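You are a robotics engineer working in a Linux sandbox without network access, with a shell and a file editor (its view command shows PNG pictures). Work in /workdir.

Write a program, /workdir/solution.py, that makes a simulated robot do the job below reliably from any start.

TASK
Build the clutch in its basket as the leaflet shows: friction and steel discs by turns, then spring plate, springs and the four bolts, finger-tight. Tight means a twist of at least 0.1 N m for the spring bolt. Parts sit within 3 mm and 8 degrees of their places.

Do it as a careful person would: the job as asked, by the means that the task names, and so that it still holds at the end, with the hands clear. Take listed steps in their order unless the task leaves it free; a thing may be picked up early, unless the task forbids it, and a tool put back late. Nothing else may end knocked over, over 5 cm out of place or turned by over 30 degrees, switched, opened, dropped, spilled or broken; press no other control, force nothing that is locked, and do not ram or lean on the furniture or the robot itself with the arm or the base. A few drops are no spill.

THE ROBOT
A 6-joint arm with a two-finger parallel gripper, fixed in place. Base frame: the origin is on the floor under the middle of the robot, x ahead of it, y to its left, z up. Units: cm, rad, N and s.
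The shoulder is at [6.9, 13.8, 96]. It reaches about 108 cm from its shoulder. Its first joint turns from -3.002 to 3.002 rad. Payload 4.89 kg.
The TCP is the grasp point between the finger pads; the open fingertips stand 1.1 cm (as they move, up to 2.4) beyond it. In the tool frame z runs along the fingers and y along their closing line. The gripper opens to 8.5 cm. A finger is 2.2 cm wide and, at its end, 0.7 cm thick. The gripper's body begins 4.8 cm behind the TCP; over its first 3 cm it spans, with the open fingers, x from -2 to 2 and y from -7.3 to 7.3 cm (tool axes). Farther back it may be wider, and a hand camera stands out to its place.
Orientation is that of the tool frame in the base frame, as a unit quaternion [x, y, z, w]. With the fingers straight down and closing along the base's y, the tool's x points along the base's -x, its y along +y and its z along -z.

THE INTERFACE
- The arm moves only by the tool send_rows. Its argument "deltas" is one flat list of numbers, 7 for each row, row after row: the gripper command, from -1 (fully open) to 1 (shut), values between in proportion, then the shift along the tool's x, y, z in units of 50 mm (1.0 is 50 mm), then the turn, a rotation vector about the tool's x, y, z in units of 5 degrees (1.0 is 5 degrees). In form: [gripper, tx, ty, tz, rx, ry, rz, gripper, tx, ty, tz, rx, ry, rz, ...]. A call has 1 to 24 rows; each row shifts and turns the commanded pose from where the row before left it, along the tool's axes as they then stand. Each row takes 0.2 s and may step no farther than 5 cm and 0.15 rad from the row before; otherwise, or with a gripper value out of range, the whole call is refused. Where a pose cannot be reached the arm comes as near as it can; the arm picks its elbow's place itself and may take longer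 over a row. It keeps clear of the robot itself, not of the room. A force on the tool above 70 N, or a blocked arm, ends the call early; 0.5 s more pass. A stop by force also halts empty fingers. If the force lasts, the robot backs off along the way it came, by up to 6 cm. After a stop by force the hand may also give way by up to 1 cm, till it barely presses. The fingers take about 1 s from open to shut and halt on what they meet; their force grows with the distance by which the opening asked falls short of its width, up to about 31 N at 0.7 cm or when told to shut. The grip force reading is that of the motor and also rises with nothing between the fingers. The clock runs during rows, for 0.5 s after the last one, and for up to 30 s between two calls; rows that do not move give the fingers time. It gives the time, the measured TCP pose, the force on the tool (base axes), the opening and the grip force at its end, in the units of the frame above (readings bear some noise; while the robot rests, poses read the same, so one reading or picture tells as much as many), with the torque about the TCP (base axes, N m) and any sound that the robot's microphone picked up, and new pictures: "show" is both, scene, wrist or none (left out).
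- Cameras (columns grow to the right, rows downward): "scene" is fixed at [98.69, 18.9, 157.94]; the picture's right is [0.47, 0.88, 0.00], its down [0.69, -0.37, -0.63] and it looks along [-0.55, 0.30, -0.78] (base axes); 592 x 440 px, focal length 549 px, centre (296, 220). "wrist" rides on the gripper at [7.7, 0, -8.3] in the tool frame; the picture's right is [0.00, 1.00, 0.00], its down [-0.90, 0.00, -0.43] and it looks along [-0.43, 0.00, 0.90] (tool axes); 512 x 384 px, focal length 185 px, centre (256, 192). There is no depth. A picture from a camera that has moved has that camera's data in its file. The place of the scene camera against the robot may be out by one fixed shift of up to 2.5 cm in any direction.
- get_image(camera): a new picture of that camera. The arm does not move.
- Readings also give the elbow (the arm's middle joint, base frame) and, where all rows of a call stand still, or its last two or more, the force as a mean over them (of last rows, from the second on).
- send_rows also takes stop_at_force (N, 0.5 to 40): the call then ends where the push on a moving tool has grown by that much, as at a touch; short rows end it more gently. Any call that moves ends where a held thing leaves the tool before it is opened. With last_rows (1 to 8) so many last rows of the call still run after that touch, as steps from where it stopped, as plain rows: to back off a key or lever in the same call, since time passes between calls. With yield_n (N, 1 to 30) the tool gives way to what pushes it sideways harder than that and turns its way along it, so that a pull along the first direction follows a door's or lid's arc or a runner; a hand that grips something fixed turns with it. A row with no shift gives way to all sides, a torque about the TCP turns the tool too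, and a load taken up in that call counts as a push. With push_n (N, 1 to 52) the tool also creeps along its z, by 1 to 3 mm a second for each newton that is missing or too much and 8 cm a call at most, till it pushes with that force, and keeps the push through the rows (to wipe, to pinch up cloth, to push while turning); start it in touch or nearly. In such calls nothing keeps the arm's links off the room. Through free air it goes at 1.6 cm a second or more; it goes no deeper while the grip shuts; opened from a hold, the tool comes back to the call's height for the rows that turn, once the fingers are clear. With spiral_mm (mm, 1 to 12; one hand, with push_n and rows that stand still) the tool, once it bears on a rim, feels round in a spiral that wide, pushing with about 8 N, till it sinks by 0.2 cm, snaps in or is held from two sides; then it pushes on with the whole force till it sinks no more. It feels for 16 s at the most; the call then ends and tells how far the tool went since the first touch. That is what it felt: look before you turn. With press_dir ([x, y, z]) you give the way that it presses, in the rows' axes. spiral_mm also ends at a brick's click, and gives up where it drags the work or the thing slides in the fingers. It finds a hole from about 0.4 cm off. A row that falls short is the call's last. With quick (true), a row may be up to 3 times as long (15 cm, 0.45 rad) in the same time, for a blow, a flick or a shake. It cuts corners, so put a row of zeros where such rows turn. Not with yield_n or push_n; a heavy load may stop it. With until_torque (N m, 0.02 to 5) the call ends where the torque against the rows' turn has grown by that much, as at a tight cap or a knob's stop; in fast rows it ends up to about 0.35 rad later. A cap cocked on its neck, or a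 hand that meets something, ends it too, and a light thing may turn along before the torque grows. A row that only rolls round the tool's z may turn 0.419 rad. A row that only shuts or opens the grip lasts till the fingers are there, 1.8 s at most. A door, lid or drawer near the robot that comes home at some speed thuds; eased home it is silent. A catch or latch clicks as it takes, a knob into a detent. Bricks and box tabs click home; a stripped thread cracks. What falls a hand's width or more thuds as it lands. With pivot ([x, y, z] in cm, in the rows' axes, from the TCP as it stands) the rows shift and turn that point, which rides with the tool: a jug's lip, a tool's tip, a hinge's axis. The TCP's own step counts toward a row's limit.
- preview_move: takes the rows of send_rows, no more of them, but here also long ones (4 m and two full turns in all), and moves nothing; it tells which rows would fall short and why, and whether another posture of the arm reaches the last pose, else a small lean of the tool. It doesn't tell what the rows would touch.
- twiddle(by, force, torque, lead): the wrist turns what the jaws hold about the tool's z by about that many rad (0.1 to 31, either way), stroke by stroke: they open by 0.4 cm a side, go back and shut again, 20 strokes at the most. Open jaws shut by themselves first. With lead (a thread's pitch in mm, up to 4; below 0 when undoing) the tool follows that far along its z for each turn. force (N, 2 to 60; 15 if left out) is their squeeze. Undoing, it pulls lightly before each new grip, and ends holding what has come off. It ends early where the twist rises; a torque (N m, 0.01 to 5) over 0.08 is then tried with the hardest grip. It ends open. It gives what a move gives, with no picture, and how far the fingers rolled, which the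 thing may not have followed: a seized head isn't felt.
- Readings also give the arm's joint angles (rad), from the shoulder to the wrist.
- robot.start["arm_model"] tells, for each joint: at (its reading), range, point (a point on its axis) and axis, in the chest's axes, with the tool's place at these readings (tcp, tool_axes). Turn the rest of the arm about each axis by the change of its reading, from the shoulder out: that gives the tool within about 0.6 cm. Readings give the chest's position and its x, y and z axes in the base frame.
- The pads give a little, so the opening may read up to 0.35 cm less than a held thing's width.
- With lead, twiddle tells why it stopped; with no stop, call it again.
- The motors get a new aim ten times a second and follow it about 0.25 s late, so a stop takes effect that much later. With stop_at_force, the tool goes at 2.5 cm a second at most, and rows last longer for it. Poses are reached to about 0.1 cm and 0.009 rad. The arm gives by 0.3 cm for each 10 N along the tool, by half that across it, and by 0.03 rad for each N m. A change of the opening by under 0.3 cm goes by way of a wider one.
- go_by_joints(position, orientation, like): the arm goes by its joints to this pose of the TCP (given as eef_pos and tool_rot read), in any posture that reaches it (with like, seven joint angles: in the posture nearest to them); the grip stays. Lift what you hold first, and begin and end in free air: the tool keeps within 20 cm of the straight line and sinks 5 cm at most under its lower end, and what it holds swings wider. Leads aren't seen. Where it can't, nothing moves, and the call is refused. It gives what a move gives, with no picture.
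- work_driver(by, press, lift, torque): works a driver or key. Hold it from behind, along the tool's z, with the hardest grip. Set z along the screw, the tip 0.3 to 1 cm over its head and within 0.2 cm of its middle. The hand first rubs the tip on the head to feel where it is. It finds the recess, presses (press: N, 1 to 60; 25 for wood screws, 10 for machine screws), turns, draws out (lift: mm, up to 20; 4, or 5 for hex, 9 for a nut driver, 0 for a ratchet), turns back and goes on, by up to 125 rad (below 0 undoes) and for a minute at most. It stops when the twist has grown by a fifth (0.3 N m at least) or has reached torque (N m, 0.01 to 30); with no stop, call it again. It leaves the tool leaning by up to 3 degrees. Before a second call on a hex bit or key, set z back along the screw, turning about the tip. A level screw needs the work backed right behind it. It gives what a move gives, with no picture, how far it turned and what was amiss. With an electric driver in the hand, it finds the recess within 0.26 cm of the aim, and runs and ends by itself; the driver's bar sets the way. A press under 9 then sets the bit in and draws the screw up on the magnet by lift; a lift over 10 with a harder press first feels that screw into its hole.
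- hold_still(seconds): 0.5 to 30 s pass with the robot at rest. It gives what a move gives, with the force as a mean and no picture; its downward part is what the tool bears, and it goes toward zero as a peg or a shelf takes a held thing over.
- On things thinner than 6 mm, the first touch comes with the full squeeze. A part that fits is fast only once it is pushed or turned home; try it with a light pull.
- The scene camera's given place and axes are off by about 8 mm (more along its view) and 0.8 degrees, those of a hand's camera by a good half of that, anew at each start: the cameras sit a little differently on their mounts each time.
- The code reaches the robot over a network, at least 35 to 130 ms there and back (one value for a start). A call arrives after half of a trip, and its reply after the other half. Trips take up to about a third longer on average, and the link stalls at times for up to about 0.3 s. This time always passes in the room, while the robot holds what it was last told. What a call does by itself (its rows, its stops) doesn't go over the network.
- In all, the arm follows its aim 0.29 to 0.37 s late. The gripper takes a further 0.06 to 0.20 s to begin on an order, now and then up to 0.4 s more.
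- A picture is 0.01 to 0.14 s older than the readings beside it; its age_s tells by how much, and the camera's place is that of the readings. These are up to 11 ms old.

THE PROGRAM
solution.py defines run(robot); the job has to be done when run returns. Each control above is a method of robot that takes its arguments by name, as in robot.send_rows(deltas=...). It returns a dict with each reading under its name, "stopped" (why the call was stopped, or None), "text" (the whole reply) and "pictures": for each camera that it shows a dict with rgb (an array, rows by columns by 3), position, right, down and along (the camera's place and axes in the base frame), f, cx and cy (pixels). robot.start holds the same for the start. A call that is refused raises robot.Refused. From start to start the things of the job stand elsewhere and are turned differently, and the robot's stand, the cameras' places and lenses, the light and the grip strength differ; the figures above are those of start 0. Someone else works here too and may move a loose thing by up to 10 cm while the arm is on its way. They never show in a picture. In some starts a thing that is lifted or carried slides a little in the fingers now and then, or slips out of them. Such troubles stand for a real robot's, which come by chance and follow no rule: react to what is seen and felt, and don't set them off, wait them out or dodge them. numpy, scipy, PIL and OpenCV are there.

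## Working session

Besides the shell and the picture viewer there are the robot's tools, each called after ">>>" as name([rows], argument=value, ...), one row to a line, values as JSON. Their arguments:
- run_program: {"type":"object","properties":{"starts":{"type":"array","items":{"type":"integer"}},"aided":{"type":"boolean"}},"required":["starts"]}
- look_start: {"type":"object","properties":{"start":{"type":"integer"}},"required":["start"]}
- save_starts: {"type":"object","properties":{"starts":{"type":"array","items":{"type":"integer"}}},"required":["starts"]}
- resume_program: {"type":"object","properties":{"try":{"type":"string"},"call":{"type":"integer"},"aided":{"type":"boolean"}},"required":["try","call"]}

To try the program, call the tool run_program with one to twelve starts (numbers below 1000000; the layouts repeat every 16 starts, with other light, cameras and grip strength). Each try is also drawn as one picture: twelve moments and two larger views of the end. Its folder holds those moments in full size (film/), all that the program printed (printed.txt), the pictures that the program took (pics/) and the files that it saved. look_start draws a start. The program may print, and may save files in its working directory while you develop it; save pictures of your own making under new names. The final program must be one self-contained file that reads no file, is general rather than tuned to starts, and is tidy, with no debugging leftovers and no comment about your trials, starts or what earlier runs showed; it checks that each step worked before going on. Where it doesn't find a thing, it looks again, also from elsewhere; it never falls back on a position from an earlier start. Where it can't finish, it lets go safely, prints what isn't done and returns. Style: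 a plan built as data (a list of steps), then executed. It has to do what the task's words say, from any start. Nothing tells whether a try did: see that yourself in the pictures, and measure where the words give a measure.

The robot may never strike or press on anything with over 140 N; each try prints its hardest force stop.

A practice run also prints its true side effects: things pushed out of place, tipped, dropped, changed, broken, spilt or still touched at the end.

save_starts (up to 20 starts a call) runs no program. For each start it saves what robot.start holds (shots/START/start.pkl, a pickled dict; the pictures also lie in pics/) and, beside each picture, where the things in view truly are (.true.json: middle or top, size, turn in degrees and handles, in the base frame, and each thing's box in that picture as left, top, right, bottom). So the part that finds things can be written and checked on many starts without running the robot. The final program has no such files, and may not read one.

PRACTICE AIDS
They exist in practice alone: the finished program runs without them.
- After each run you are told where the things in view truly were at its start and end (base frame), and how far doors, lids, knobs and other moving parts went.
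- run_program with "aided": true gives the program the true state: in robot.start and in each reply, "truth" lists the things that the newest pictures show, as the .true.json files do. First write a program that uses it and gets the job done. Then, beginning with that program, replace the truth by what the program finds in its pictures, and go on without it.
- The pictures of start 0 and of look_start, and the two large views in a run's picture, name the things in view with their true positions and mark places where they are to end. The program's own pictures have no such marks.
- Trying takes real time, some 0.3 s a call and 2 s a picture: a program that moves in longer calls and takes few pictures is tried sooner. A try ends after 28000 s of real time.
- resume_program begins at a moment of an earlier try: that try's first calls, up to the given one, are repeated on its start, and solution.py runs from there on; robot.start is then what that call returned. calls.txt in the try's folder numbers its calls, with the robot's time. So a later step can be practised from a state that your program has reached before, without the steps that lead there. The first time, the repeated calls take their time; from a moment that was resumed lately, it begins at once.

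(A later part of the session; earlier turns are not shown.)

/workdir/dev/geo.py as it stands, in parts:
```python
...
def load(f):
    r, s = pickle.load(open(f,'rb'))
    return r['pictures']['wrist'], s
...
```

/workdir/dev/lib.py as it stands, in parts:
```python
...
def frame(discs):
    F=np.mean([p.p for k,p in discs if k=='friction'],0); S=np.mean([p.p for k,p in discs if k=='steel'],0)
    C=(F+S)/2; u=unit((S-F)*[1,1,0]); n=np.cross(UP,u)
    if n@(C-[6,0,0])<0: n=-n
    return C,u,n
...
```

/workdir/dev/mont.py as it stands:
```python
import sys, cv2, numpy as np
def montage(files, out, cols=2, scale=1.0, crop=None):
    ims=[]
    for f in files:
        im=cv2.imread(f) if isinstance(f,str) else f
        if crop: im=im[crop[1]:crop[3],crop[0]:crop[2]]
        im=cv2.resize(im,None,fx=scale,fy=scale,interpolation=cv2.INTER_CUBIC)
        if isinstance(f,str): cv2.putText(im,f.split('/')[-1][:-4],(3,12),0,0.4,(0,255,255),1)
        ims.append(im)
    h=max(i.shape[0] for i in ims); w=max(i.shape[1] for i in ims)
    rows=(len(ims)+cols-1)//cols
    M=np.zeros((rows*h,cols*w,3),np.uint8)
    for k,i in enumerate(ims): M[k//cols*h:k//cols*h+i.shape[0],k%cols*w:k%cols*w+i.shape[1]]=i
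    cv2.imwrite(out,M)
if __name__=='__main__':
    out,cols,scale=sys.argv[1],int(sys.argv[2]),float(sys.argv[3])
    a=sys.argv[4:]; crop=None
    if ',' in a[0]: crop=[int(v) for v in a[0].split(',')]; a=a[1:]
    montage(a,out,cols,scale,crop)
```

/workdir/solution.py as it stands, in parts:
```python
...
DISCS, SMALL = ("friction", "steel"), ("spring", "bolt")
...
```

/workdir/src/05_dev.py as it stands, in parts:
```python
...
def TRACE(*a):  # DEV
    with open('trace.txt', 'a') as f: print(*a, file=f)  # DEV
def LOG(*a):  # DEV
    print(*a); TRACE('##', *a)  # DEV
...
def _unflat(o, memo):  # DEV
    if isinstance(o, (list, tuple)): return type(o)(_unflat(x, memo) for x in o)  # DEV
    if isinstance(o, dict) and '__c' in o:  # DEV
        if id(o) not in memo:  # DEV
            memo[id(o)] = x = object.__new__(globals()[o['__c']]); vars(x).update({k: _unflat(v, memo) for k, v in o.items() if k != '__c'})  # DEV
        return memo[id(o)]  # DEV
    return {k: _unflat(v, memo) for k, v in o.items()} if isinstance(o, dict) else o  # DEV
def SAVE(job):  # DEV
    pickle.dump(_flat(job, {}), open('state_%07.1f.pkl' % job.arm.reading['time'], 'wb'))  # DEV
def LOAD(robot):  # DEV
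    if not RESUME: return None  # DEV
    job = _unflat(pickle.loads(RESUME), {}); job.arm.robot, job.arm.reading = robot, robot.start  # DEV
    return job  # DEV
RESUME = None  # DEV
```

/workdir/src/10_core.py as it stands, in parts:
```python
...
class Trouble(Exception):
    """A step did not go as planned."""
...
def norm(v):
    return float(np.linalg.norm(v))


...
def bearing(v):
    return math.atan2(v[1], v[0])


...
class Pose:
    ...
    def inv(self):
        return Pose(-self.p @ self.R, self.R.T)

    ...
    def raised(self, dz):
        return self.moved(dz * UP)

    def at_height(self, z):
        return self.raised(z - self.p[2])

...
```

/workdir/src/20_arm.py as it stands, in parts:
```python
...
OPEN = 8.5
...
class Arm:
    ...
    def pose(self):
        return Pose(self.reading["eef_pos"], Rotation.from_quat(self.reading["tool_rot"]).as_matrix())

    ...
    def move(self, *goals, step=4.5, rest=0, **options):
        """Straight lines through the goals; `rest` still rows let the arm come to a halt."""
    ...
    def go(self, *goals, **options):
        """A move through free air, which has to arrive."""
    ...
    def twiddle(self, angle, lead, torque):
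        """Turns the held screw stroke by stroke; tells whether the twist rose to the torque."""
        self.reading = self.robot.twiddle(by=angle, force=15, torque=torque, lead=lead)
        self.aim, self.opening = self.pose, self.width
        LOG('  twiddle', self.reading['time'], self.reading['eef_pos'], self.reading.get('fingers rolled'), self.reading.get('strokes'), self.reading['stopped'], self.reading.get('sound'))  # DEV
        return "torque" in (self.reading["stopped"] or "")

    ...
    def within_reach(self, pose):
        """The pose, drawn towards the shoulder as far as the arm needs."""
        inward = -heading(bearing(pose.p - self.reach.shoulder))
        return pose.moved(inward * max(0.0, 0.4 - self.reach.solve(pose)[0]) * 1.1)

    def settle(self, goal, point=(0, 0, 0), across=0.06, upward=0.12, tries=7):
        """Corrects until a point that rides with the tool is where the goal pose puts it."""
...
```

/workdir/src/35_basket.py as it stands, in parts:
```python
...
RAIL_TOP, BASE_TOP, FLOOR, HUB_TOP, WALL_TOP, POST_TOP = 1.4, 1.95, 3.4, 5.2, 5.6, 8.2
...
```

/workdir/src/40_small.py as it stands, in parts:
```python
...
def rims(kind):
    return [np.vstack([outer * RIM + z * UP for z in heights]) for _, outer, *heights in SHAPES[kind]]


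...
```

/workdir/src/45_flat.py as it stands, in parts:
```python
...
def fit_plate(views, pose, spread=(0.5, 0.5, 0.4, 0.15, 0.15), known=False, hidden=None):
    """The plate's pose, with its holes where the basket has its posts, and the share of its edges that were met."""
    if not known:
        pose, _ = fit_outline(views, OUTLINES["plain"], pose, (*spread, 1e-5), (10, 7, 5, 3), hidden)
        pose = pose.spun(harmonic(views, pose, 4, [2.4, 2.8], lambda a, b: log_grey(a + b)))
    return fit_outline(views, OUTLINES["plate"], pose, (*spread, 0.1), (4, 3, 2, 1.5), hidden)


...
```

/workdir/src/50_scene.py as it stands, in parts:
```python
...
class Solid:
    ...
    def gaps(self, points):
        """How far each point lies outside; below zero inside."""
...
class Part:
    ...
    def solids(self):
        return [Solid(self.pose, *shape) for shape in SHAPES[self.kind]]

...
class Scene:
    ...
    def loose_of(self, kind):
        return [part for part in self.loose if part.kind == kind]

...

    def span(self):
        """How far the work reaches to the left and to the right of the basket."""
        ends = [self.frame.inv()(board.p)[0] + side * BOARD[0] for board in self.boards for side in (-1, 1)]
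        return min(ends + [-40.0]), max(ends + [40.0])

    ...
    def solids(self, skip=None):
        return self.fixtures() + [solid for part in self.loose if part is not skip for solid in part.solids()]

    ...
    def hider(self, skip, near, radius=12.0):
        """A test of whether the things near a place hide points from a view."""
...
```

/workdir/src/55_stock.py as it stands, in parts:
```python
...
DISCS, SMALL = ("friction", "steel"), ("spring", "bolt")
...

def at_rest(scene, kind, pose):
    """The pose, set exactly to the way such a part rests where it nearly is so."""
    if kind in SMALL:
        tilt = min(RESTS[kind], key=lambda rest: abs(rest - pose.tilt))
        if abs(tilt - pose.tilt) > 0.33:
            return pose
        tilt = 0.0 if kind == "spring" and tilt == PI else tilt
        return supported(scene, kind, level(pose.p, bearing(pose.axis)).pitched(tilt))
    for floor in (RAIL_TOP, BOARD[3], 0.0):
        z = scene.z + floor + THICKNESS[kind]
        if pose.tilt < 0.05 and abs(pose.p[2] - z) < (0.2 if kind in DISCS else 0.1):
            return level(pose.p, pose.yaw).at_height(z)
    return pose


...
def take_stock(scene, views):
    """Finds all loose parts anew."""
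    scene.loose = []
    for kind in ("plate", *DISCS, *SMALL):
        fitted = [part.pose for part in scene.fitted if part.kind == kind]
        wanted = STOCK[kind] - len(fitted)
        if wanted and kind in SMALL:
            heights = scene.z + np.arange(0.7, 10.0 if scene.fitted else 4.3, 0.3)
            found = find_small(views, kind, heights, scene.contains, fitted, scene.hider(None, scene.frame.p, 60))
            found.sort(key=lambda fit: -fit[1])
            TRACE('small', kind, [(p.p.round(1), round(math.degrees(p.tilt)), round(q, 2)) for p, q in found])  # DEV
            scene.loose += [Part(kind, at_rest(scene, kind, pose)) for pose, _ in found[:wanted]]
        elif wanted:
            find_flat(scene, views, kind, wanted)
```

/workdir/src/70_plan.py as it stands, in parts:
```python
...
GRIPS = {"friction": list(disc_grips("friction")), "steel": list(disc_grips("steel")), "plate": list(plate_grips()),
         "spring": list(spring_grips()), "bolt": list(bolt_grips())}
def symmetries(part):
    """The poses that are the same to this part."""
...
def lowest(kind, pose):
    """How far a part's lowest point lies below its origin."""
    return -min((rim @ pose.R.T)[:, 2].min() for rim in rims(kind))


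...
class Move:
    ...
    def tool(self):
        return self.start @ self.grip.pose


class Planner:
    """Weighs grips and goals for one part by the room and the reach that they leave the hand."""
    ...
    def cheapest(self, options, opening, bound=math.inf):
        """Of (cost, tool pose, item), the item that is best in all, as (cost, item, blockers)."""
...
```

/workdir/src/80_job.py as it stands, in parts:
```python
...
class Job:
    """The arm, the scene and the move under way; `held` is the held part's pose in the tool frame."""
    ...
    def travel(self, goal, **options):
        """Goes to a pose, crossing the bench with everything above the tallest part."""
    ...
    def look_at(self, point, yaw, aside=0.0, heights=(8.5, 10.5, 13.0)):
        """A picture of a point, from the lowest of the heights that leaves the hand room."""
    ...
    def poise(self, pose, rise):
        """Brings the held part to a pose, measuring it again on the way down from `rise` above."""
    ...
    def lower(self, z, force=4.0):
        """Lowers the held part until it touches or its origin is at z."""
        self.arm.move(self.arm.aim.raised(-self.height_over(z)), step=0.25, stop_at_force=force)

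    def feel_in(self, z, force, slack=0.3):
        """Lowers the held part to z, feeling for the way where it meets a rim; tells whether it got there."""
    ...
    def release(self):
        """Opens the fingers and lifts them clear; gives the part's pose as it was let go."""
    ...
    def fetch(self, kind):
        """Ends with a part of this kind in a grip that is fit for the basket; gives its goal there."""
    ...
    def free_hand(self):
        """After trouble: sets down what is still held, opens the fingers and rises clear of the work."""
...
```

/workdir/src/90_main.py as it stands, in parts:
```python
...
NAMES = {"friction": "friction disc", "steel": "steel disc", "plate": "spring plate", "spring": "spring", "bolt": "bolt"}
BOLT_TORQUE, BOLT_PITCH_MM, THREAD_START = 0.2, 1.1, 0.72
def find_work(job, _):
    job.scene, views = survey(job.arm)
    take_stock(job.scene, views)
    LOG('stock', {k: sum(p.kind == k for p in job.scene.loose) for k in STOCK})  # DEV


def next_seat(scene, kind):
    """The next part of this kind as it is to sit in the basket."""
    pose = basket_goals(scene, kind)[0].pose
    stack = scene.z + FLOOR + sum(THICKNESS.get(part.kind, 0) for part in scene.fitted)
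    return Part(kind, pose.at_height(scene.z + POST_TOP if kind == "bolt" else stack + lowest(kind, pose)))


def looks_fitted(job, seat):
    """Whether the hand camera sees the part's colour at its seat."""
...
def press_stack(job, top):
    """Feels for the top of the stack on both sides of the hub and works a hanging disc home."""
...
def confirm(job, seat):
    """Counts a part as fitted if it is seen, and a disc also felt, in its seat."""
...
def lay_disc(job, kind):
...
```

```bash
cd /workdir && cat src/80_job.py src/90_main.py; cat dev/lib.py dev/build.py dev/t_stock.py; ls runs
```

```text
# ---------------------------------------------------------------- handling parts

SAFE_HEIGHT = 10.3

# Where the hand camera looks when parts are sought again: x, y and yaw in the scene's frame.
ROUNDS = [[(-30, -2, -0.5), (-20, -16, 0.3), (-6, -4, -1.3), (-4, -20, -0.4), (10, -20, 0.5), (5, -4, 1.3),
           (22, -14, 0.6), (27, -3, -0.4)],
          [(33, -14, -0.6), (24, 0, 0.7), (14, -22, -0.8), (4, -10, 0.0), (0, 3, 1.5), (-9, -20, 0.9),
           (-8, 0, -1.5), (-22, 0, 0.6), (-32, -14, -0.3)]]


class Job:
    """The arm, the scene and the move under way; `held` is the held part's pose in the tool frame."""

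    def __init__(self, robot):
        self.arm = Arm(robot)
        self.scene = self.move = self.held = None
        self.stale, self.searches = False, 0

    # ---- getting about and looking

    def travel(self, goal, **options):
        """Goes to a pose, crossing the bench with everything above the tallest part."""
        arm, hanging = self.arm, tip_reach(0)
        for pose in [arm.aim] + arm.line(arm.aim, goal, 1000)[::-3]:
            points, radii = arm.body(pose, max(arm.width, arm.opening))
            hanging = max(hanging, pose.p[2] - (points[:, 2] - radii).min())
            if self.held:
                load = pose @ self.held
                hanging = max(hanging, pose.p[2] - load.p[2] + lowest(self.move.part.kind, load))
        arm.go(*arm.route(goal, self.scene.z + SAFE_HEIGHT + hanging), **options)

    def look(self, goal):
        self.travel(goal, rest=2, show="wrist")
        return self.arm.picture()

    def look_at(self, point, yaw, aside=0.0, heights=(8.5, 10.5, 13.0)):
        """A picture of a point, from the lowest of the heights that leaves the hand room."""
        arm, solids = self.arm, self.scene.solids() + self.scene.fence()
        for height in heights:
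            goal = arm.viewpoint(point, self.scene.z + height, yaw, aside=aside)
            if crowding(*arm.body(goal, arm.opening), solids)[0] > 1.8:
                break
        return self.look(goal)

    def search(self):
        """Looks the bench over again, each time from other places."""
        scene, shift = self.scene, 2.5 * heading(2.4 * self.searches)
        self.arm.opening = OPEN
        views = [self.look_at(scene.frame(shift + [x, y, 1]), scene.frame.yaw - PI / 2 + yaw, heights=[14.0])
                 for x, y, yaw in ROUNDS[self.searches % len(ROUNDS)]]
        take_stock(scene, views)
        self.stale, self.searches = False, self.searches + 1
        LOG('search', self.arm.reading['time'], {k: sum(p.kind == k for p in scene.loose) for k in STOCK})  # DEV

    def above(self, move):
        """The gripping pose, raised until the fingers are over the part and its neighbours."""
        part, tool = move.part, move.tool
        top = max(part.pose(part.points())[:, 2].max() + 0.8, self.scene.z + 5.0)
        return self.arm.within_reach(tool.raised(top - tool(finger_points(2.0))[:, 2].min()))

    def inspect(self, move):
        """Looks closely at the part from two or three sides and updates its pose."""
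        part, tool = move.part, move.tool
        self.arm.opening = move.grip.opening
        yaw, upright = bearing(tool.R[:, 0]), tool.axis[2] < -0.95
        side = math.copysign(0.6, (part.pose.p - self.arm.aim.p) @ tool.R[:, 1])
        sights = [(0, side)] + [(0, -side)] * (part.kind in SMALL or not upright) + [(1.3, side)] * (not upright)
        views = [self.look_at(part.pose.p, yaw + angle, aside) for angle, aside in sights]
        if upright:
            views.append(self.look(self.above(move)))
        pose, seen = refit(self.scene, views, part)
        if not seen:
            self.stale = True
            raise Trouble(f"the {part.kind} is not where it was")
        part.pose = pose

    # ---- choosing what to take

    def choose(self, parts, wanted):
        """The best move of one of the parts towards the basket (if wanted) or out of the way."""
        arm, scene, moves = self.arm, self.scene, []
        for part in sorted(parts, key=lambda p: (len(lying_on(scene, p)), p.pose.tilt > 0.3, norm(p.pose.p - scene.frame.p))):
            goals = rest_goals(arm, scene, part) + (basket_goals(scene, part.kind) if wanted else [])
            move = Planner(arm, scene, part).move(goals)
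            if move and move.cost < 5 and not move.blockers:
                return move
            moves += [move] if move else []
        return min(moves, key=lambda move: move.cost + 16 * len(move.blockers), default=None)

    def next_move(self, kind):
        """Plans, looks at the part in question and plans again with what was seen."""
        scene = self.scene
        if self.stale or not scene.loose_of(kind):
            self.search()
        parts, wanted, inspected = scene.loose_of(kind), True, []
        if not parts and kind in DISCS:
            parts, wanted = scene.loose_of("plate"), False
        for _ in range(8):
            move = self.choose(parts, wanted)
            if not move:
                break
            LOG('plan', self.arm.reading['time'], move.part.kind, scene.frame.inv()(move.part.pose.p).round(1), move.goal.use, round(move.cost, 1), 'w', move.grip.width, 'lean', round(math.degrees(math.acos(min(1, -move.tool.axis[2])))), round(math.degrees(math.acos(min(1, -(move.goal.pose @ move.grip.pose).axis[2])))), 'tilt', round(math.degrees(move.goal.pose.tilt)), [b.kind for b in move.blockers])  # DEV
            if move.blockers:
                parts, wanted = move.blockers, False
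            elif move.part in inspected:
                return move
            else:
                self.inspect(move)
                parts, inspected = [move.part], inspected + [move.part]
        self.stale = True
        raise Trouble(f"no {kind} can be taken")

    # ---- taking, carrying and letting go

    def take(self, move):
        """Grips the part and lifts it."""
        arm, grip, tool, over = self.arm, move.grip, move.tool, self.above(move)
        arm.opening = grip.opening
        self.travel(over, rest=2)
        arm.settle(over, across=0.1, upward=0.3, tries=3)
        arm.move(tool.moved(arm.aim.p - over.p), step=0.45, stop_at_force=4)
        if arm.pose.p[2] > tool.p[2] + 0.3:
            raise Trouble(f"the fingers met something above the {move.part.kind}")
        arm.settle(tool, across=0.2, upward=0.08, tries=2)
        arm.set_grip(grip.width - grip.squeeze)
        LOG('  took', (arm.pose.p - tool.p).round(2), arm.width)  # DEV
        self.move = move
        self.check_hold()
        self.held = arm.pose.inv() @ move.start
        self.held.p[1] = grip.pose.inv().p[1]
        self.scene.loose.remove(move.part)
        arm.go(arm.within_reach(arm.aim.raised(2.0)), step=0.7)

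    def holds(self):
        return abs(self.arm.width - self.move.grip.width) < 0.27

    def check_hold(self):
        if not self.holds():
            raise Trouble(f"the {self.move.part.kind} is not held as it should be")

    def measure_hold(self, view):
        """Finds how the part really sits in the fingers, allowing for a slide if the first fit is poor."""
        self.check_hold()
        kind, pose = self.move.part.kind, view.tool @ self.held
        if kind in SMALL:
            blots = blots_of(self.scene, [view], Part(kind, pose), in_hand=True)
            fitted, share = fit_blots(blots, pose, (0.1, 0.05, 0.05, 1e-5, 1e-5, 1e-5))
            if share < 0.55:
                loose = fit_blots(blots, pose, (0.4, 0.05, 0.3, 0.01, 0.15, 1e-5))
                fitted, share = loose if loose[1] > share + 0.15 else (fitted, share)
        else:
            fitted, share = fit_flat([view], kind, pose, (0.08, 0.08, 0.05, 0.02, 0.02), known=True)
            if share < 0.7:
                loose = fit_flat([view], kind, pose, (0.5, 0.5, 0.3, 0.15, 0.15))
                fitted, share = loose if loose[1] > share + 0.1 else (fitted, share)
                fitted = fitted.spun(-round(wrap(fitted.yaw - pose.yaw) / PITCH[kind]) * PITCH[kind])
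        change = pose.inv() @ fitted  # DEV
        LOG('  in hand', change.p.round(2), np.degrees(rotvec_of(change.R)).round(1), round(share, 2), self.arm.width)  # DEV
        if share < 0.35:
            raise Trouble(f"the {kind} has shifted in the fingers")
        self.held = view.tool.inv() @ fitted

    def poise(self, pose, rise):
        """Brings the held part to a pose, measuring it again on the way down from `rise` above."""
        arm = self.arm
        self.measure_hold(self.look(arm.within_reach(pose.raised(rise) @ self.held.inv())))
        tool = pose @ self.held.inv()
        if crowding(*arm.body(tool, arm.width), self.scene.fixtures())[0] < 0:
            raise Trouble(f"the {self.move.part.kind} sits askew in the fingers")
        arm.go(tool, step=1.2, rest=2)
        arm.settle(tool, self.held.p, upward=0.2)

    def height_over(self, z):
        return self.arm.pose(self.held.p)[2] - z

    def lower(self, z, force=4.0):
        """Lowers the held part until it touches or its origin is at z."""
        self.arm.move(self.arm.aim.raised(-self.height_over(z)), step=0.25, stop_at_force=force)

    def feel_in(self, z, force, slack=0.3):
        """Lowers the held part to z, feeling for the way where it meets a rim; tells whether it got there."""
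        self.lower(z - 0.2)
        for spiral in ({}, {"spiral_mm": 3}, {}, {"spiral_mm": 5}, {}):
            LOG('  lowered', round(self.height_over(z), 2), self.arm.force)  # DEV
            if self.height_over(z) < slack:
                break
            self.check_hold()
            self.arm.press(force, **spiral)
            LOG('  press', spiral, [l for l in self.arm.reading['text'].splitlines() if 'first touch' in l])  # DEV
        return self.height_over(z) < slack

    def release(self):
        """Opens the fingers and lifts them clear; gives the part's pose as it was let go."""
        arm, pose = self.arm, self.arm.pose @ self.held
        self.check_hold()
        self.held = None
        arm.set_grip(arm.width + 0.65)
        arm.go(arm.within_reach(arm.aim.raised(3.0)), step=1.0)
        return pose

    def put_down(self, goal):
        """Leaves the held part at a goal outside the basket."""
        scene, kind = self.scene, self.move.part.kind
        if goal.use == "hole":
            self.poise(goal.pose.raised(0.9), 2.0)
            self.feel_in(goal.pose.p[2], 4, 0.25)
        else:
            self.poise(goal.pose.raised(0.6), 3.0)
            self.lower(goal.pose.p[2] - 0.3, 3.0)
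        pose = self.release()
        scene.loose.append(Part(kind, at_rest(scene, kind, pose.raised(-0.65 * (goal.use == "hole")))))
        self.stale |= kind == "plate" and sum(part.kind in DISCS for part in scene.loose + scene.fitted) < 7

    def fetch(self, kind):
        """Ends with a part of this kind in a grip that is fit for the basket; gives its goal there."""
        for _ in range(8):
            SAVE(self)  # DEV
            self.take(self.next_move(kind))
            if self.move.goal.use == "basket":
                return self.move.goal.pose
            self.put_down(self.move.goal)
        raise Trouble(f"no {kind} could be brought into a good grip")

    def free_hand(self):
        """After trouble: sets down what is still held, opens the fingers and rises clear of the work."""
        arm, scene = self.arm, self.scene
        if self.held and self.holds():
            part = Part(self.move.part.kind, arm.pose @ self.held)
            options = [(goal.cost, goal.pose @ self.held.inv(), goal)
                       for goal in rest_goals(arm, scene, part) if goal.use == "rest"]
            goal = Planner(arm, scene, part).cheapest(options, arm.width + 0.7)[1]
            if goal:
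                tool = goal.pose @ self.held.inv()
                self.travel(arm.within_reach(tool.raised(4)))
                arm.move(tool.raised(-0.5), step=0.4, stop_at_force=3)
        self.stale |= self.held is not None
        self.held = None
        if arm.opening < arm.width + 0.1 or arm.opening < 1.0:
            arm.set_grip(max(arm.width + 0.7, 2.0))
        arm.move(arm.within_reach(arm.aim.raised(2.0)), step=0.7)
        arm.move(arm.within_reach(arm.aim.at_height(max(arm.aim.p[2], scene.z + SAFE_HEIGHT + 3))), step=2.5)


# ---------------------------------------------------------------- the steps

NAMES = {"friction": "friction disc", "steel": "steel disc", "plate": "spring plate", "spring": "spring", "bolt": "bolt"}
BOLT_TORQUE, BOLT_PITCH_MM, THREAD_START = 0.2, 1.1, 0.72


def find_work(job, _):
    job.scene, views = survey(job.arm)
    take_stock(job.scene, views)
    LOG('stock', {k: sum(p.kind == k for p in job.scene.loose) for k in STOCK})  # DEV


def next_seat(scene, kind):
    """The next part of this kind as it is to sit in the basket."""
    pose = basket_goals(scene, kind)[0].pose
    stack = scene.z + FLOOR + sum(THICKNESS.get(part.kind, 0) for part in scene.fitted)
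    return Part(kind, pose.at_height(scene.z + POST_TOP if kind == "bolt" else stack + lowest(kind, pose)))


def looks_fitted(job, seat):
    """Whether the hand camera sees the part's colour at its seat."""
    scene, kind = job.scene, seat.kind
    view = job.look_at(seat.pose.p, bearing(job.arm.aim.R[:, 0]), heights=[13.0])
    radius, height = {"spring": (0.7, 1.15), "bolt": (0.75, 0.2)}.get(kind, (4.65, 0.0))
    points = seat.pose(radius * heading(repeated(36, [0])) + height * UP)
    pixels = view.project(points)
    if kind in SMALL:
        share = np.mean(view.sample(tint(view, kind), pixels) > 0)
    else:
        pixels = pixels[view.sees(pixels) & ~scene.hider(None, seat.pose.p)(view, points)]
        brown = np.mean(chroma(view.sample(view.rgb, pixels))[0] > 0.25)
        share = brown if kind == "friction" else 1 - brown
    LOG('  looks', round(share, 2), len(pixels))  # DEV
    return share > 0.6


def press_stack(job, top):
    """Feels for the top of the stack on both sides of the hub and works a hanging disc home."""
    arm, scene, width = job.arm, job.scene, 8.25
    arm.opening = width
    starts = [Pose(scene.frame([0, 0, WALL_TOP + 1.0 + tip_reach(width)]), fingers_down(scene.frame.yaw + k * PI / 2))
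              for k in range(4)]
    start = max(filter(arm.reach.allows, starts), key=lambda pose: pose.R[:, 0] @ arm.aim.R[:, 0])
    job.travel(start, rest=2)
    arm.settle(start, across=0.08, upward=0.3, tries=4)
    target = max(top, scene.z + 4.75) + tip_reach(width)
    for wiggle in (0.05, 0.1, 0.15, 0):
        arm.move(arm.aim.at_height(target - 0.2), step=0.3, stop_at_force=4)
        LOG('  stack', round(arm.pose.p[2] - target, 2))  # DEV
        seated = arm.pose.p[2] < target + 0.22
        if seated or not wiggle:
            break
        arm.press(5, [arm.aim.spun(wiggle * k) for k in (0.5, 1, 0.5, 0, -0.5, -1, -0.5, 0)])
    arm.go(arm.aim.at_height(scene.z + SAFE_HEIGHT + tip_reach(0)), step=2.5)
    return seated


def confirm(job, seat):
    """Counts a part as fitted if it is seen, and a disc also felt, in its seat."""
    if seat.kind in DISCS:
        fitted = looks_fitted(job, seat) and press_stack(job, seat.pose.p[2])
    else:
        fitted = looks_fitted(job, seat)
    if not fitted:
        job.stale = True
        raise Trouble(f"the {NAMES[seat.kind]} is not in its place")
    job.scene.fitted.append(seat)


def lay_disc(job, kind):
    scene, seat = job.scene, next_seat(job.scene, kind)
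    goal = job.fetch(kind)
    job.poise(goal.at_height(scene.z + WALL_TOP + 1.0), 3.0)
    job.lower(scene.z + HUB_TOP, 3.0)
    job.release()
    confirm(job, seat)


def slide_on(job, kind):
    scene, seat = job.scene, next_seat(job.scene, kind)
    goal = job.fetch(kind)
    job.poise(goal.at_height(scene.z + POST_TOP + 0.35 + lowest(kind, goal)), 1.5)
    if not job.feel_in(seat.pose.p[2], 8):
        raise Trouble(f"the {NAMES[kind]} does not slide onto its place")
    job.release()
    confirm(job, seat)


def screw_in(job, kind):
    arm, seat = job.arm, next_seat(job.scene, kind)
    goal, z = job.fetch(kind), seat.pose.p[2]
    job.poise(goal.at_height(z + 0.35 + lowest(kind, goal)), 1.5)
    if not job.feel_in(z + THREAD_START, 6, 0.25):
        raise Trouble("the bolt does not enter its post")
    SAVE(job)  # DEV
    held, job.held, job.stale = job.held, None, True
    tight = any(arm.twiddle(31, BOLT_PITCH_MM, BOLT_TORQUE) for _ in range(5))
    LOG('  tight', tight, round(arm.pose(held.p)[2] - z, 2))  # DEV
    if not tight or arm.pose(held.p)[2] > z + 0.35:
        raise Trouble("the bolt does not screw home")
    arm.go(arm.aim.raised(3.0), step=1.0)
    job.stale = False
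    confirm(job, seat)


PLAN = ([(find_work, None)]
        + [(lay_disc, kind) for kind in ("friction", "steel") * 3 + ("friction",)]
        + [(slide_on, kind) for kind in ("plate",) + ("spring",) * 4]
        + [(screw_in, "bolt")] * 4)


def carry_out(job, action, kind):
    """Tries a step until it is done, looking the bench over again when a second go fails too."""
    for attempt in range(7):
        try:
            action(job, kind)
            return True
        except (Trouble, job.arm.robot.Refused) as trouble:
            print("trouble:", trouble)
            TRACE('## trouble:', trouble)  # DEV
            job.stale |= attempt > 0
            job.free_hand()
    return False


def run(robot):
    job = LOAD(robot) or Job(robot)
    done = len(job.scene.fitted) + 1 if job.scene else 0
    for action, kind in PLAN[done:]:
        if not carry_out(job, action, kind):
            break
    SAVE(job)  # DEV
import sys, glob, pickle, json, time, os
sys.path.insert(0, 'dev')
from mont import montage
def TRACE(*a): pass
def LOG(*a): print(*a)
def KEEP(*a): pass
def SAVE(*a): pass
exec(''.join(l for l in open('src/05_dev.py').read().split('def _flat')[1].join(['def _flat','']).split('def SAVE')[0]))
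for _f in sorted(glob.glob('src/[1-8]*.py')): exec(compile(open(_f).read(), _f, 'exec'))
def loadv(f):
    d = pickle.load(open(f, 'rb'))
    v = View(d['picture'], Pose(*d['fix']), d['width']); v.tool = Pose(*d['tool']); v.truth = d['truth']; v.name = f; v.rgb = v.rgb * d.get('gains', 1); v.time = d['time']
    if 'hand_mask' in globals(): v.free = hand_mask(v)
    return v
def loadrun(r): return [loadv(f) for f in sorted(glob.glob(r + '/v*.pkl'))]
def bgr(im): return np.ascontiguousarray(np.clip(im, 0, 255).astype(np.uint8)[:, :, ::-1])
def truth(s): return json.load(open(f'shots/{s % 16}/pics/000_scene.true.json'))['things']
RUNS = {int(r.split('start')[1]): r for r in glob.glob('runs/00[78]_*')}
def survey(s):
    vs=loadrun(RUNS[s]); p,R,h,discs=pickle.load(open('dev/cals.pkl','rb'))[s]
    for v in vs: v.fix=Pose(p,R); v.free=hand_mask(v)
    return vs,h,[(k,Pose(p,R)) for k,p,R in discs]
def frame(discs):
    F=np.mean([p.p for k,p in discs if k=='friction'],0); S=np.mean([p.p for k,p in discs if k=='steel'],0)
    C=(F+S)/2; u=unit((S-F)*[1,1,0]); n=np.cross(UP,u)
    if n@(C-[6,0,0])<0: n=-n
    return C,u,n
def draw(im,v,pts,col=(0,255,0),sc=1,off=(0,0)):
    for q in v.project(pts).reshape(-1,2):
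        x,y=(q-off+0.5)*sc-0.5
        if -5<x<im.shape[1]+5 and -5<y<im.shape[0]+5: cv2.circle(im,(int(round(x*16)),int(round(y*16))),12,col,-1,cv2.LINE_AA,4)
def zoom(v,point,half=60,sc=4,pts=(),cols=((0,255,0),(0,0,255),(255,0,255),(255,255,0))):
    c=np.rint(v.project(point)).astype(int)
    im=cv2.copyMakeBorder(bgr(v.rgb),600,600,600,600,0); c=np.clip(c,-400,900)
    im=cv2.resize(im[c[1]-half+600:c[1]+half+600,c[0]-half+600:c[0]+half+600],None,fx=sc,fy=sc,interpolation=cv2.INTER_CUBIC)
    for p,col in zip(pts,cols): draw(im,v,p,col,sc,c-half)
    return im
def basket_of(s): return Pose(*pickle.load(open('dev/baskets.pkl','rb'))[s])
def survey2(s):
    vs,h,discs=survey(s); B=basket_of(s); g=grey_gains(vs,B)
    for v in vs: v.rgb=v.rgb*g
    return vs,h,discs,B
def taxis(t): return t['tilt']

def rundir(r): return glob.glob('runs/'+r+'*')[0]
def V(r,k): return loadv(rundir(r)+'/v%03d.pkl'%k)
def state(r,t):
    f=min(glob.glob(rundir(r)+'/state_*.pkl'),key=lambda f:abs(float(f[-11:-4])-t)); return _unflat(pickle.load(open(f,'rb')),{})
"""build.py [main] [--resume run time] [--final]"""
import sys,glob,re
a=sys.argv[1:]
main=a[0] if a and not a[0].startswith('--') else None
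fs=sorted(glob.glob('/workdir/src/*.py'))
if main: fs=[f for f in fs if '/9' not in f]+[main]
s=''.join(open(f).read() for f in fs)
if '--resume' in a:
    run,t=a[a.index('--resume')+1:][:2]; run=glob.glob('/workdir/runs/'+run+'*')[0]
    f=min(glob.glob(run+'/state_*.pkl'),key=lambda f:abs(float(f[-11:-4])-float(t))); t=float(f[-11:-4])
    s=s.replace('RESUME = None','RESUME = '+repr(open(f,'rb').read()))
    calls=[l.split() for l in open(run+'/calls.txt')]; c=min(calls,key=lambda c:abs(float(c[1])-t))
    print('resume',run.split('/')[-1],'call',c[0],c[1],'state',t)
if '--final' in a:
    s=''.join(l for l in s.splitlines(True) if not l.rstrip().endswith('# DEV'))
open('/workdir/solution.py','w').write(s); compile(s,'solution.py','exec'); print(len(s.splitlines()),'lines')
exec(open('dev/lib.py').read())
NAMES={'friction':'friction disc','steel':'toothed steel disc','plate':'spring plate','spring':'clutch spring','bolt':'spring bolt'}
if '-v' in sys.argv: TRACE=print
def scene_of(s):
    vs,h,discs,B=survey2(s); sc=Scene(B,np.array([6.9,13.8,96])); fl=[Pose(*x) for x in pickle.load(open('dev/flat.pkl','rb'))[s]]
    sc.boards=[sc.aligned(p,PI/2) for p in fl[:2]]; sc.holders=[sc.aligned(fl[2],PI)]
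    return sc,vs
if __name__=='__main__':
  for s in [int(a) for a in sys.argv[1:] if a[0]!='-'] or sorted(RUNS):
    sc,vs=scene_of(s); T=truth(s); t0=time.time()
    take_stock(sc,vs)
    pickle.dump(_flat(sc,{}),open(f'dev/scene_{s}.pkl','wb'))
    off=np.median([p.pose.p[:2]-min((t for t in T if t['name']==NAMES[p.kind]),key=lambda t:norm(p.pose.p-t['centre']))['centre'][:2] for p in sc.loose],0)
    print(s,{k:sum(p.kind==k for p in sc.loose) for k in STOCK},round(time.time()-t0),off.round(2))
    for p in sc.loose:
        t=min((t for t in T if t['name']==NAMES[p.kind]),key=lambda t:norm(p.pose.p-t['centre']))
        c=p.pose([0,0,{'friction':-.15,'steel':-.1,'plate':.55,'spring':0,'bolt':-.05}[p.kind]]); e=c-t['centre']-[*off,sc.z-74]
        dy=math.degrees(wrap(p.pose.yaw-math.radians(t['yaw']),PITCH[p.kind])) if p.kind in PITCH else 0
        if np.abs(e).max()>.19 or abs(math.degrees(p.pose.tilt)-t['tilt'])>5 or abs(dy)>3: print('     ',p.kind,e.round(2),round(math.degrees(p.pose.tilt)),t['tilt'],round(dy,1))
002_start5
003_start0
004_start0
005_start0
006_start0
007_start12
007_start14
007_start5
008_start17
008_start18
008_start19
008_start20
008_start23
008_start24
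008_start26
008_start27
008_start31
009_start15
010_start15
011_start15
012_start15
013_start15
014_start11
014_start6
```

View /workdir/start0/pics/000_scene.png

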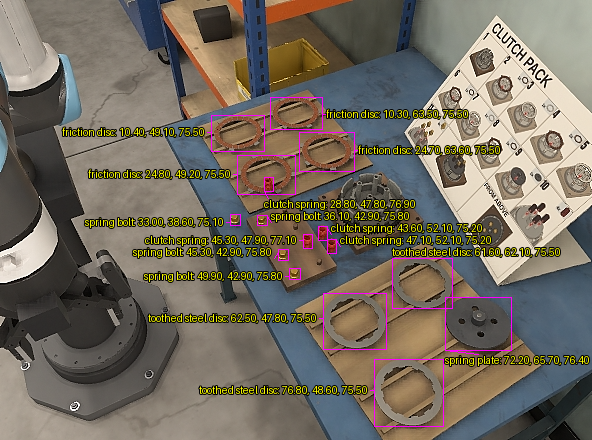

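```bash
cd /workdir && cat dev/t_list2.py; python3 dev/t_list2.py 2>&1 | cut -c1-220 | head -70; cat > /tmp/b.py <<'E'
exec(open('dev/lib.py').read())
for f in sorted(glob.glob('dev/scene_*.pkl')):
    sc=_unflat(pickle.load(open(f,'rb')),{}); I=sc.frame.inv()
    P=np.array([I(p.pose.p) for p in sc.loose if p.kind in SMALL])
    print(f[10:-4],[I(b.p).round(1)[:2].tolist() for b in sc.boards+sc.holders], P[:,:2].min(0).round(0),P[:,:2].max(0).round(0))
E
python3 /tmp/b.py
```

```text
exec(open('dev/lib.py').read())
for s in range(16):
    T=truth(s)
    F=[t for t in T if 'friction' in t['name']]; S=[t for t in T if 'steel' in t['name']]
    print('--',s,[ (t['name'],t['centre']) for t in T if 'basket' in t['name']])
    yaw=-PI/4 if s in(1,2,3) else 0
    for t in T:
        if 'disc' in t['name'] and t['tilt']==0: continue
        c=np.array(t['centre']); f=np.mean([q['centre'] for q in F],0); 
        d=(c-f)@turn(yaw*UP)
        if ('spring'==t['name'][-6:] and t['tilt']==0 and abs(t['foot_top_z'][0]-75.9)<.06) or ('bolt' in t['name'] and t['tilt']<3 and abs(c[2]-75.8)<.1): continue
        print('   ',t['name'][-6:],d[:2].round(1),c[2],'yaw',t['yaw'],'tilt',t['tilt'])
print(T[0])
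-- 0 []
     plate [54.6  9.4] 76.4 yaw -76.0 tilt 9
    spring [11.2 -8.6] 76.9 yaw 132.0 tilt 0
    spring [26.  -4.2] 75.2 yaw -164.0 tilt 0
    spring [29.6 -4.2] 75.2 yaw 164.0 tilt 0
    g bolt [ 15.4 -17.8] 75.1 yaw 26.0 tilt 0
-- 1 []
     plate [54.   1.1] 76.6 yaw 97.0 tilt 1
    spring [17.9  1.1] 75.2 yaw -13.0 tilt 0
    spring [26.3 -0.5] 75.2 yaw -11.0 tilt 0
    spring [29.8 -0.1] 75.2 yaw 50.0 tilt 0
    spring [33.   3.8] 77.2 yaw -115.0 tilt 0
    g bolt [ 19.7 -16. ] 75.1 yaw 122.0 tilt 0
    g bolt [ 29.2 -15.8] 75.1 yaw 4.0 tilt 180
    g bolt [ 33.7 -14.4] 75.1 yaw 175.0 tilt 0
-- 2 []
     plate [49.3  9.3] 76.5 yaw -44.0 tilt 10
    spring [17.5 -2.6] 75.2 yaw 122.0 tilt 0
    spring [25.  -1.3] 77.2 yaw 87.0 tilt 0
    spring [27.1 -5.4] 75.2 yaw -119.0 tilt 0
    spring [36.  -7.2] 75.2 yaw 138.0 tilt 0
    g bolt [ 22.4 -20.6] 75.1 yaw -90.0 tilt 180
    g bolt [ 29.6 -19. ] 75.1 yaw 67.0 tilt 0
    g bolt [ 35.3 -19.1] 75.1 yaw -37.0 tilt 0
-- 3 []
     plate [63.6  2.4] 76.3 yaw 170.0 tilt 12
    spring [20.9 -0.4] 75.2 yaw 167.0 tilt 0
    spring [41.3 -4.2] 76.8 yaw 37.0 tilt 11
    g bolt [ 45.7 -15.9] 75.1 yaw -64.0 tilt 0
-- 4 []
     plate [60.1 15.4] 76.4 yaw -156.0 tilt 15
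    spring [19.4  0.6] 74.8 yaw 1.0 tilt 90
    spring [22.   1.4] 74.8 yaw -180.0 tilt 90
    spring [32.6  3.5] 77.2 yaw -87.0 tilt 0
    spring [38.2  2.6] 75.8 yaw -49.0 tilt 0
    g bolt [ 19.8 -14.6] 75.1 yaw -142.0 tilt 0
-- 5 []
     plate [47.6 -3.1] 76.6 yaw 17.0 tilt 0
    spring [10.2 -7.7] 76.6 yaw -130.0 tilt 0
    g bolt [ 20.6 -17.6] 75.1 yaw -146.0 tilt 0
    g bolt [ 24.8 -13.5] 75.8 yaw -44.0 tilt 6
    g bolt [ 26.9 -18.8] 75.1 yaw -23.0 tilt 0
    g bolt [ 35.  -16.9] 75.0 yaw 140.0 tilt 110
-- 6 []
     plate [57.6 10.8] 76.3 yaw 74.0 tilt 8
    spring [21.2 -5.6] 75.2 yaw 110.0 tilt 0
    spring [32.2 -4.1] 75.2 yaw -57.0 tilt 0
    g bolt [ 18.6 -18. ] 75.1 yaw 119.0 tilt 0
    g bolt [ 25.2 -19.8] 75.1 yaw 166.0 tilt 0
    g bolt [ 36.8 -18.9] 75.1 yaw 2.0 tilt 0
-- 7 []
     plate [54.6  5.4] 76.6 yaw -14.0 tilt 2
    spring [11.2 -8.8] 76.9 yaw 6.0 tilt 0
    spring [27.6 -0.2] 75.2 yaw -94.0 tilt 0
    spring [31.2  0.8] 74.8 yaw 178.0 tilt 90
    spring [37.4  3.2] 74.8 yaw -93.0 tilt 90
    g bolt [ 20.4 -15.9] 75.1 yaw 126.0 tilt 0
    g bolt [ 24.8 -14.6] 75.1 yaw -46.0 tilt 0
-- 8 []
     plate [62.5  9.6] 76.4 yaw -91.0 tilt 0
    spring [12.1 -2.4] 75.8 yaw 24.0 tilt 0
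    spring [20.8  1.1] 77.2 yaw -145.0 tilt 0
    spring [27.8 -1.8] 74.8 yaw 179.0 tilt 90
    spring [39.1  0.5] 75.8 yaw -96.0 tilt 0
-- 9 []
     plate [52.4  6.1] 76.5 yaw -81.0 tilt 10
    spring [21.8 -5.8] 75.2 yaw -33.0 tilt 0
    spring [30.4 -3.4] 75.2 yaw -8.0 tilt 0
    spring [41.8 -3.1] 75.8 yaw -71.0 tilt 0
    g bolt [ 23.2 -18.7] 75.1 yaw -46.0 tilt 0
12 [[-27.2, -10.4], [25.4, -8.1], [0.4, -17.5]] [-13. -26.] [ 16. -10.]
14 [[-27.5, -7.8], [26.4, -5.1], [0.4, -17.4]] [-10. -27.] [ 14. -10.]
17 [[26.1, -11.0], [-27.8, -10.2], [0.5, -17.5]] [-10. -26.] [ 6. -6.]
18 [[-26.0, -6.2], [25.6, -6.7], [-0.4, -17.5]] [ -8. -27.] [10. -7.]
19 [[-26.3, -10.1], [25.3, -8.0], [-0.4, -17.5]] [-40. -20.] [15.  5.]
20 [[25.5, -9.2], [-27.2, -10.2], [0.4, -16.2]] [ -7. -25.] [11. -7.]
23 [[-27.6, -10.0], [26.4, -9.1], [0.4, -17.5]] [-16. -26.] [10. -7.]
24 [[-25.9, -7.2], [27.0, -6.9], [2.0, -18.7]] [-13. -21.] [14. -6.]
26 [[-26.6, -11.5], [26.8, -5.0], [0.4, -17.5]] [-16. -26.] [13. -9.]
27 [[-26.1, -9.9], [26.2, -9.6], [0.4, -17.5]] [ -7. -26.] [ 16. -10.]
31 [[-28.0, -6.9], [26.5, -8.3], [0.4, -17.5]] [ -8. -25.] [ 10. -10.]
5 [[26.7, -7.6], [-26.7, -6.8], [0.5, -14.6]] [-42. -26.] [9. 5.]
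```

```bash
cd /workdir && python3 - <<'E'
import re
def sub(f,a,b,n=1):
    s=open(f).read(); assert s.count(a)>=1,(f,a); open(f,'w').write(s.replace(a,b,n))
sub('src/55_stock.py','''def at_rest(scene''','''def afloat(scene, kind, pose):
    """Whether nothing is near enough to bear a small part in this pose."""
    points = pose(np.vstack(rims(kind)))
    return min(solid.gaps(points).min() for solid in scene.solids()) > 0.6


def at_rest(scene''')
sub('src/55_stock.py','''            found.sort(key=lambda fit: -fit[1])
''','''            found = sorted((fit for fit in found if not afloat(scene, kind, fit[0])), key=lambda fit: -fit[1])
''')
sub('src/50_scene.py','''    def span(self):''','''    def strays(self):
        """Loose parts that lie in or on the basket."""
        return [part for part in self.loose if norm((part.pose.p - self.frame.p)[:2]) < 7]

    def span(self):''')
sub('src/80_job.py','''            parts, wanted = scene.loose_of("plate"), False
''','''            parts, wanted = scene.loose_of("plate"), False
        if scene.strays():
            parts = scene.strays()[:1]
            wanted = parts[0].kind == kind
''')
sub('src/80_job.py','''        """After trouble: sets down what is still held, opens the fingers and rises clear of the work."""
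        arm, scene = self.arm, self.scene
''','''        """Sets down what is still held, opens the fingers and rises clear of the work."""
        arm, scene = self.arm, self.scene
        if not scene:
            return
''')
s=open('src/90_main.py').read()
a=s.index('def confirm(')
s=s[:a]+'''def lay_disc(job, seat):
    """Lowers a disc past the posts until its tabs or teeth are engaged, and lets it sink onto the stack."""
    goal = job.fetch(seat.kind)
    job.poise(goal.at_height(job.scene.z + WALL_TOP + 1.0), 3.0)
    job.lower(job.scene.z + HUB_TOP, 3.0)
    job.release()


def slide_on(job, seat):
    """Brings the plate or a spring down over the posts."""
    goal = job.fetch(seat.kind)
    job.poise(goal.at_height(job.scene.z + POST_TOP + 0.35 + lowest(seat.kind, goal)), 1.5)
    if not job.feel_in(seat.pose.p[2], 8):
        raise Trouble(f"the {NAMES[seat.kind]} does not slide onto its place")
    job.release()


def screw_in(job, seat):
    """Sets a bolt into its post and turns it tight."""
    goal, z = job.fetch(seat.kind), seat.pose.p[2]
    job.poise(goal.at_height(z + 0.35 + lowest(seat.kind, goal)), 1.5)
    if not job.feel_in(z + THREAD_START, 6, 0.25):
        raise Trouble("the bolt does not enter its post")
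    SAVE(job)  # DEV
    held, job.held = job.held, None
    tighten(job, seat, held)


def tighten(job, seat, held):
    """Turns the bolt between the fingers until the twist rises with its head down on the post."""
    arm, job.stale = job.arm, True
    tight = any(arm.twiddle(31, BOLT_PITCH_MM, BOLT_TORQUE) for _ in range(5))
    height = arm.pose(held.p)[2] - seat.pose.p[2]
    LOG('  tight', tight, round(height, 2))  # DEV
    arm.go(arm.aim.raised(3.0), step=1.0)
    if not tight or height > 0.35:
        raise Trouble("the bolt does not screw home")
    job.stale = False


def retighten(job, seat):
    """Takes a bolt that already stands in its post between the fingers and turns it tight."""
    arm, grip = job.arm, GRIPS["bolt"][0]
    options = [(0.0, start @ grip.pose, start) for start in symmetries(seat)]
    start = Planner(arm, job.scene, seat).cheapest(options, grip.opening)[1]
    if not start:
        raise Trouble("the bolt in the post cannot be reached")
    tool, arm.opening = start @ grip.pose, grip.opening
    job.travel(tool.raised(3.0), rest=2)
    arm.settle(tool.raised(3.0), upward=0.3)
    arm.move(arm.aim.raised(-3.0), step=0.3, stop_at_force=3)
    arm.go(arm.aim.raised(0.15))
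    tighten(job, seat, grip.pose.inv())


def in_seat(job, seat):
    """Whether the part is seen, and a disc also felt, in its seat."""
    return looks_fitted(job, seat) and (seat.kind not in DISCS or press_stack(job, seat.pose.p[2]))


def fit_part(job, kind, insert):
    """Fits the next part of a kind, unless one that got away has already found the seat."""
    seat = next_seat(job.scene, kind)
    if job.stale and in_seat(job, seat):
        if kind == "bolt":
            retighten(job, seat)
    else:
        insert(job, seat)
        if not in_seat(job, seat):
            job.stale = True
            raise Trouble(f"the {NAMES[kind]} is not in its place")
    job.scene.fitted.append(seat)


# Each step: what it is called, its action and the action's arguments.
PLAN = [
    ("find the work", find_work, ()),
    *[(f"{NAMES[kind]} (layer {k + 1})", fit_part, (kind, lay_disc)) for k, kind in enumerate((DISCS * 4)[:7])],
    ("spring plate", fit_part, ("plate", slide_on)),
    *[(f"spring {k + 1}", fit_part, ("spring", slide_on)) for k in range(4)],
    *[(f"bolt {k + 1}", fit_part, ("bolt", screw_in)) for k in range(4)],
]


def carry_out(job, name, action, arguments):
    """Tries a step until it is done, looking the bench over again when a second go fails too."""
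    for attempt in range(7):
        try:
            if attempt:
                job.free_hand()
            action(job, *arguments)
            return True
        except Exception as trouble:
            print(f"{name}: {trouble}")
            TRACE('## trouble:', trouble)  # DEV
            if not isinstance(trouble, Trouble): import traceback; print(traceback.format_exc())  # DEV
            job.stale |= attempt > 0
    return False


def run(robot):
    job, steps = Job(robot), list(PLAN)
    if RESUME: job = LOAD(robot); steps = steps[len(job.scene.fitted) + 1:]  # DEV
    while steps and carry_out(job, *steps[0]):
        steps.pop(0)
    carry_out(job, "clearing the hand", Job.withdraw, ())
    print("Not done: " + ", ".join(name for name, _, _ in steps) if steps else "The clutch is built.")
'''
s=s.replace('def find_work(job, _):','def find_work(job):')
s=s.replace('''    """Whether the hand camera sees the part's colour at its seat."""
    scene, kind = job.scene, seat.kind
    view = job.look_at(seat.pose.p, bearing(job.arm.aim.R[:, 0]), heights=[13.0])
''','''    """Whether the hand camera sees the plate's outline or another part's colour at its seat."""
    scene, kind = job.scene, seat.kind
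    view = job.look_at(seat.pose.p, bearing(job.arm.aim.R[:, 0]), heights=[13.0])
    if kind == "plate":
        pose, share = fit_plate([view], seat.pose, (0.1, 0.1, 0.2, 0.02, 0.02), True, scene.hider(None, seat.pose.p))
        LOG('  looks', round(share, 2), (pose.p - seat.pose.p).round(2))  # DEV
        return share > 0.35 and norm(pose.p - seat.pose.p) < 0.6
''')
s=s.replace('''        share = brown if kind == "friction" else 1 - brown''','''        share = brown if kind == "friction" else 1 - brown''')
open('src/90_main.py','w').write(s)
open('src/80_job.py','a').write('''
    def withdraw(self):
        self.free_hand()
        self.arm.opening = OPEN
        self.arm.go(self.arm.within_reach(self.arm.aim.raised(10.0)))
''')
E
python3 dev/t_stock.py 5 19 26 | cut -c1-150; python3 dev/build.py
```

```text
5 {'friction': 4, 'steel': 3, 'plate': 1, 'spring': 4, 'bolt': 4} 24 [-0.04 -0.1 ]
      bolt [0.   0.   0.07] 0 6 0
19 {'friction': 4, 'steel': 2, 'plate': 1, 'spring': 4, 'bolt': 3} 19 [-0.12  0.12]
      spring [-0.01 -0.02  0.05] 0 11 0
26 {'friction': 4, 'steel': 3, 'plate': 1, 'spring': 4, 'bolt': 4} 17 [ 0.15 -0.04]
      spring [ 0.12 -0.02  0.02] 0 13 0
      bolt [-0.17  0.11  0.48] 132 0 0
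1968 lines
```

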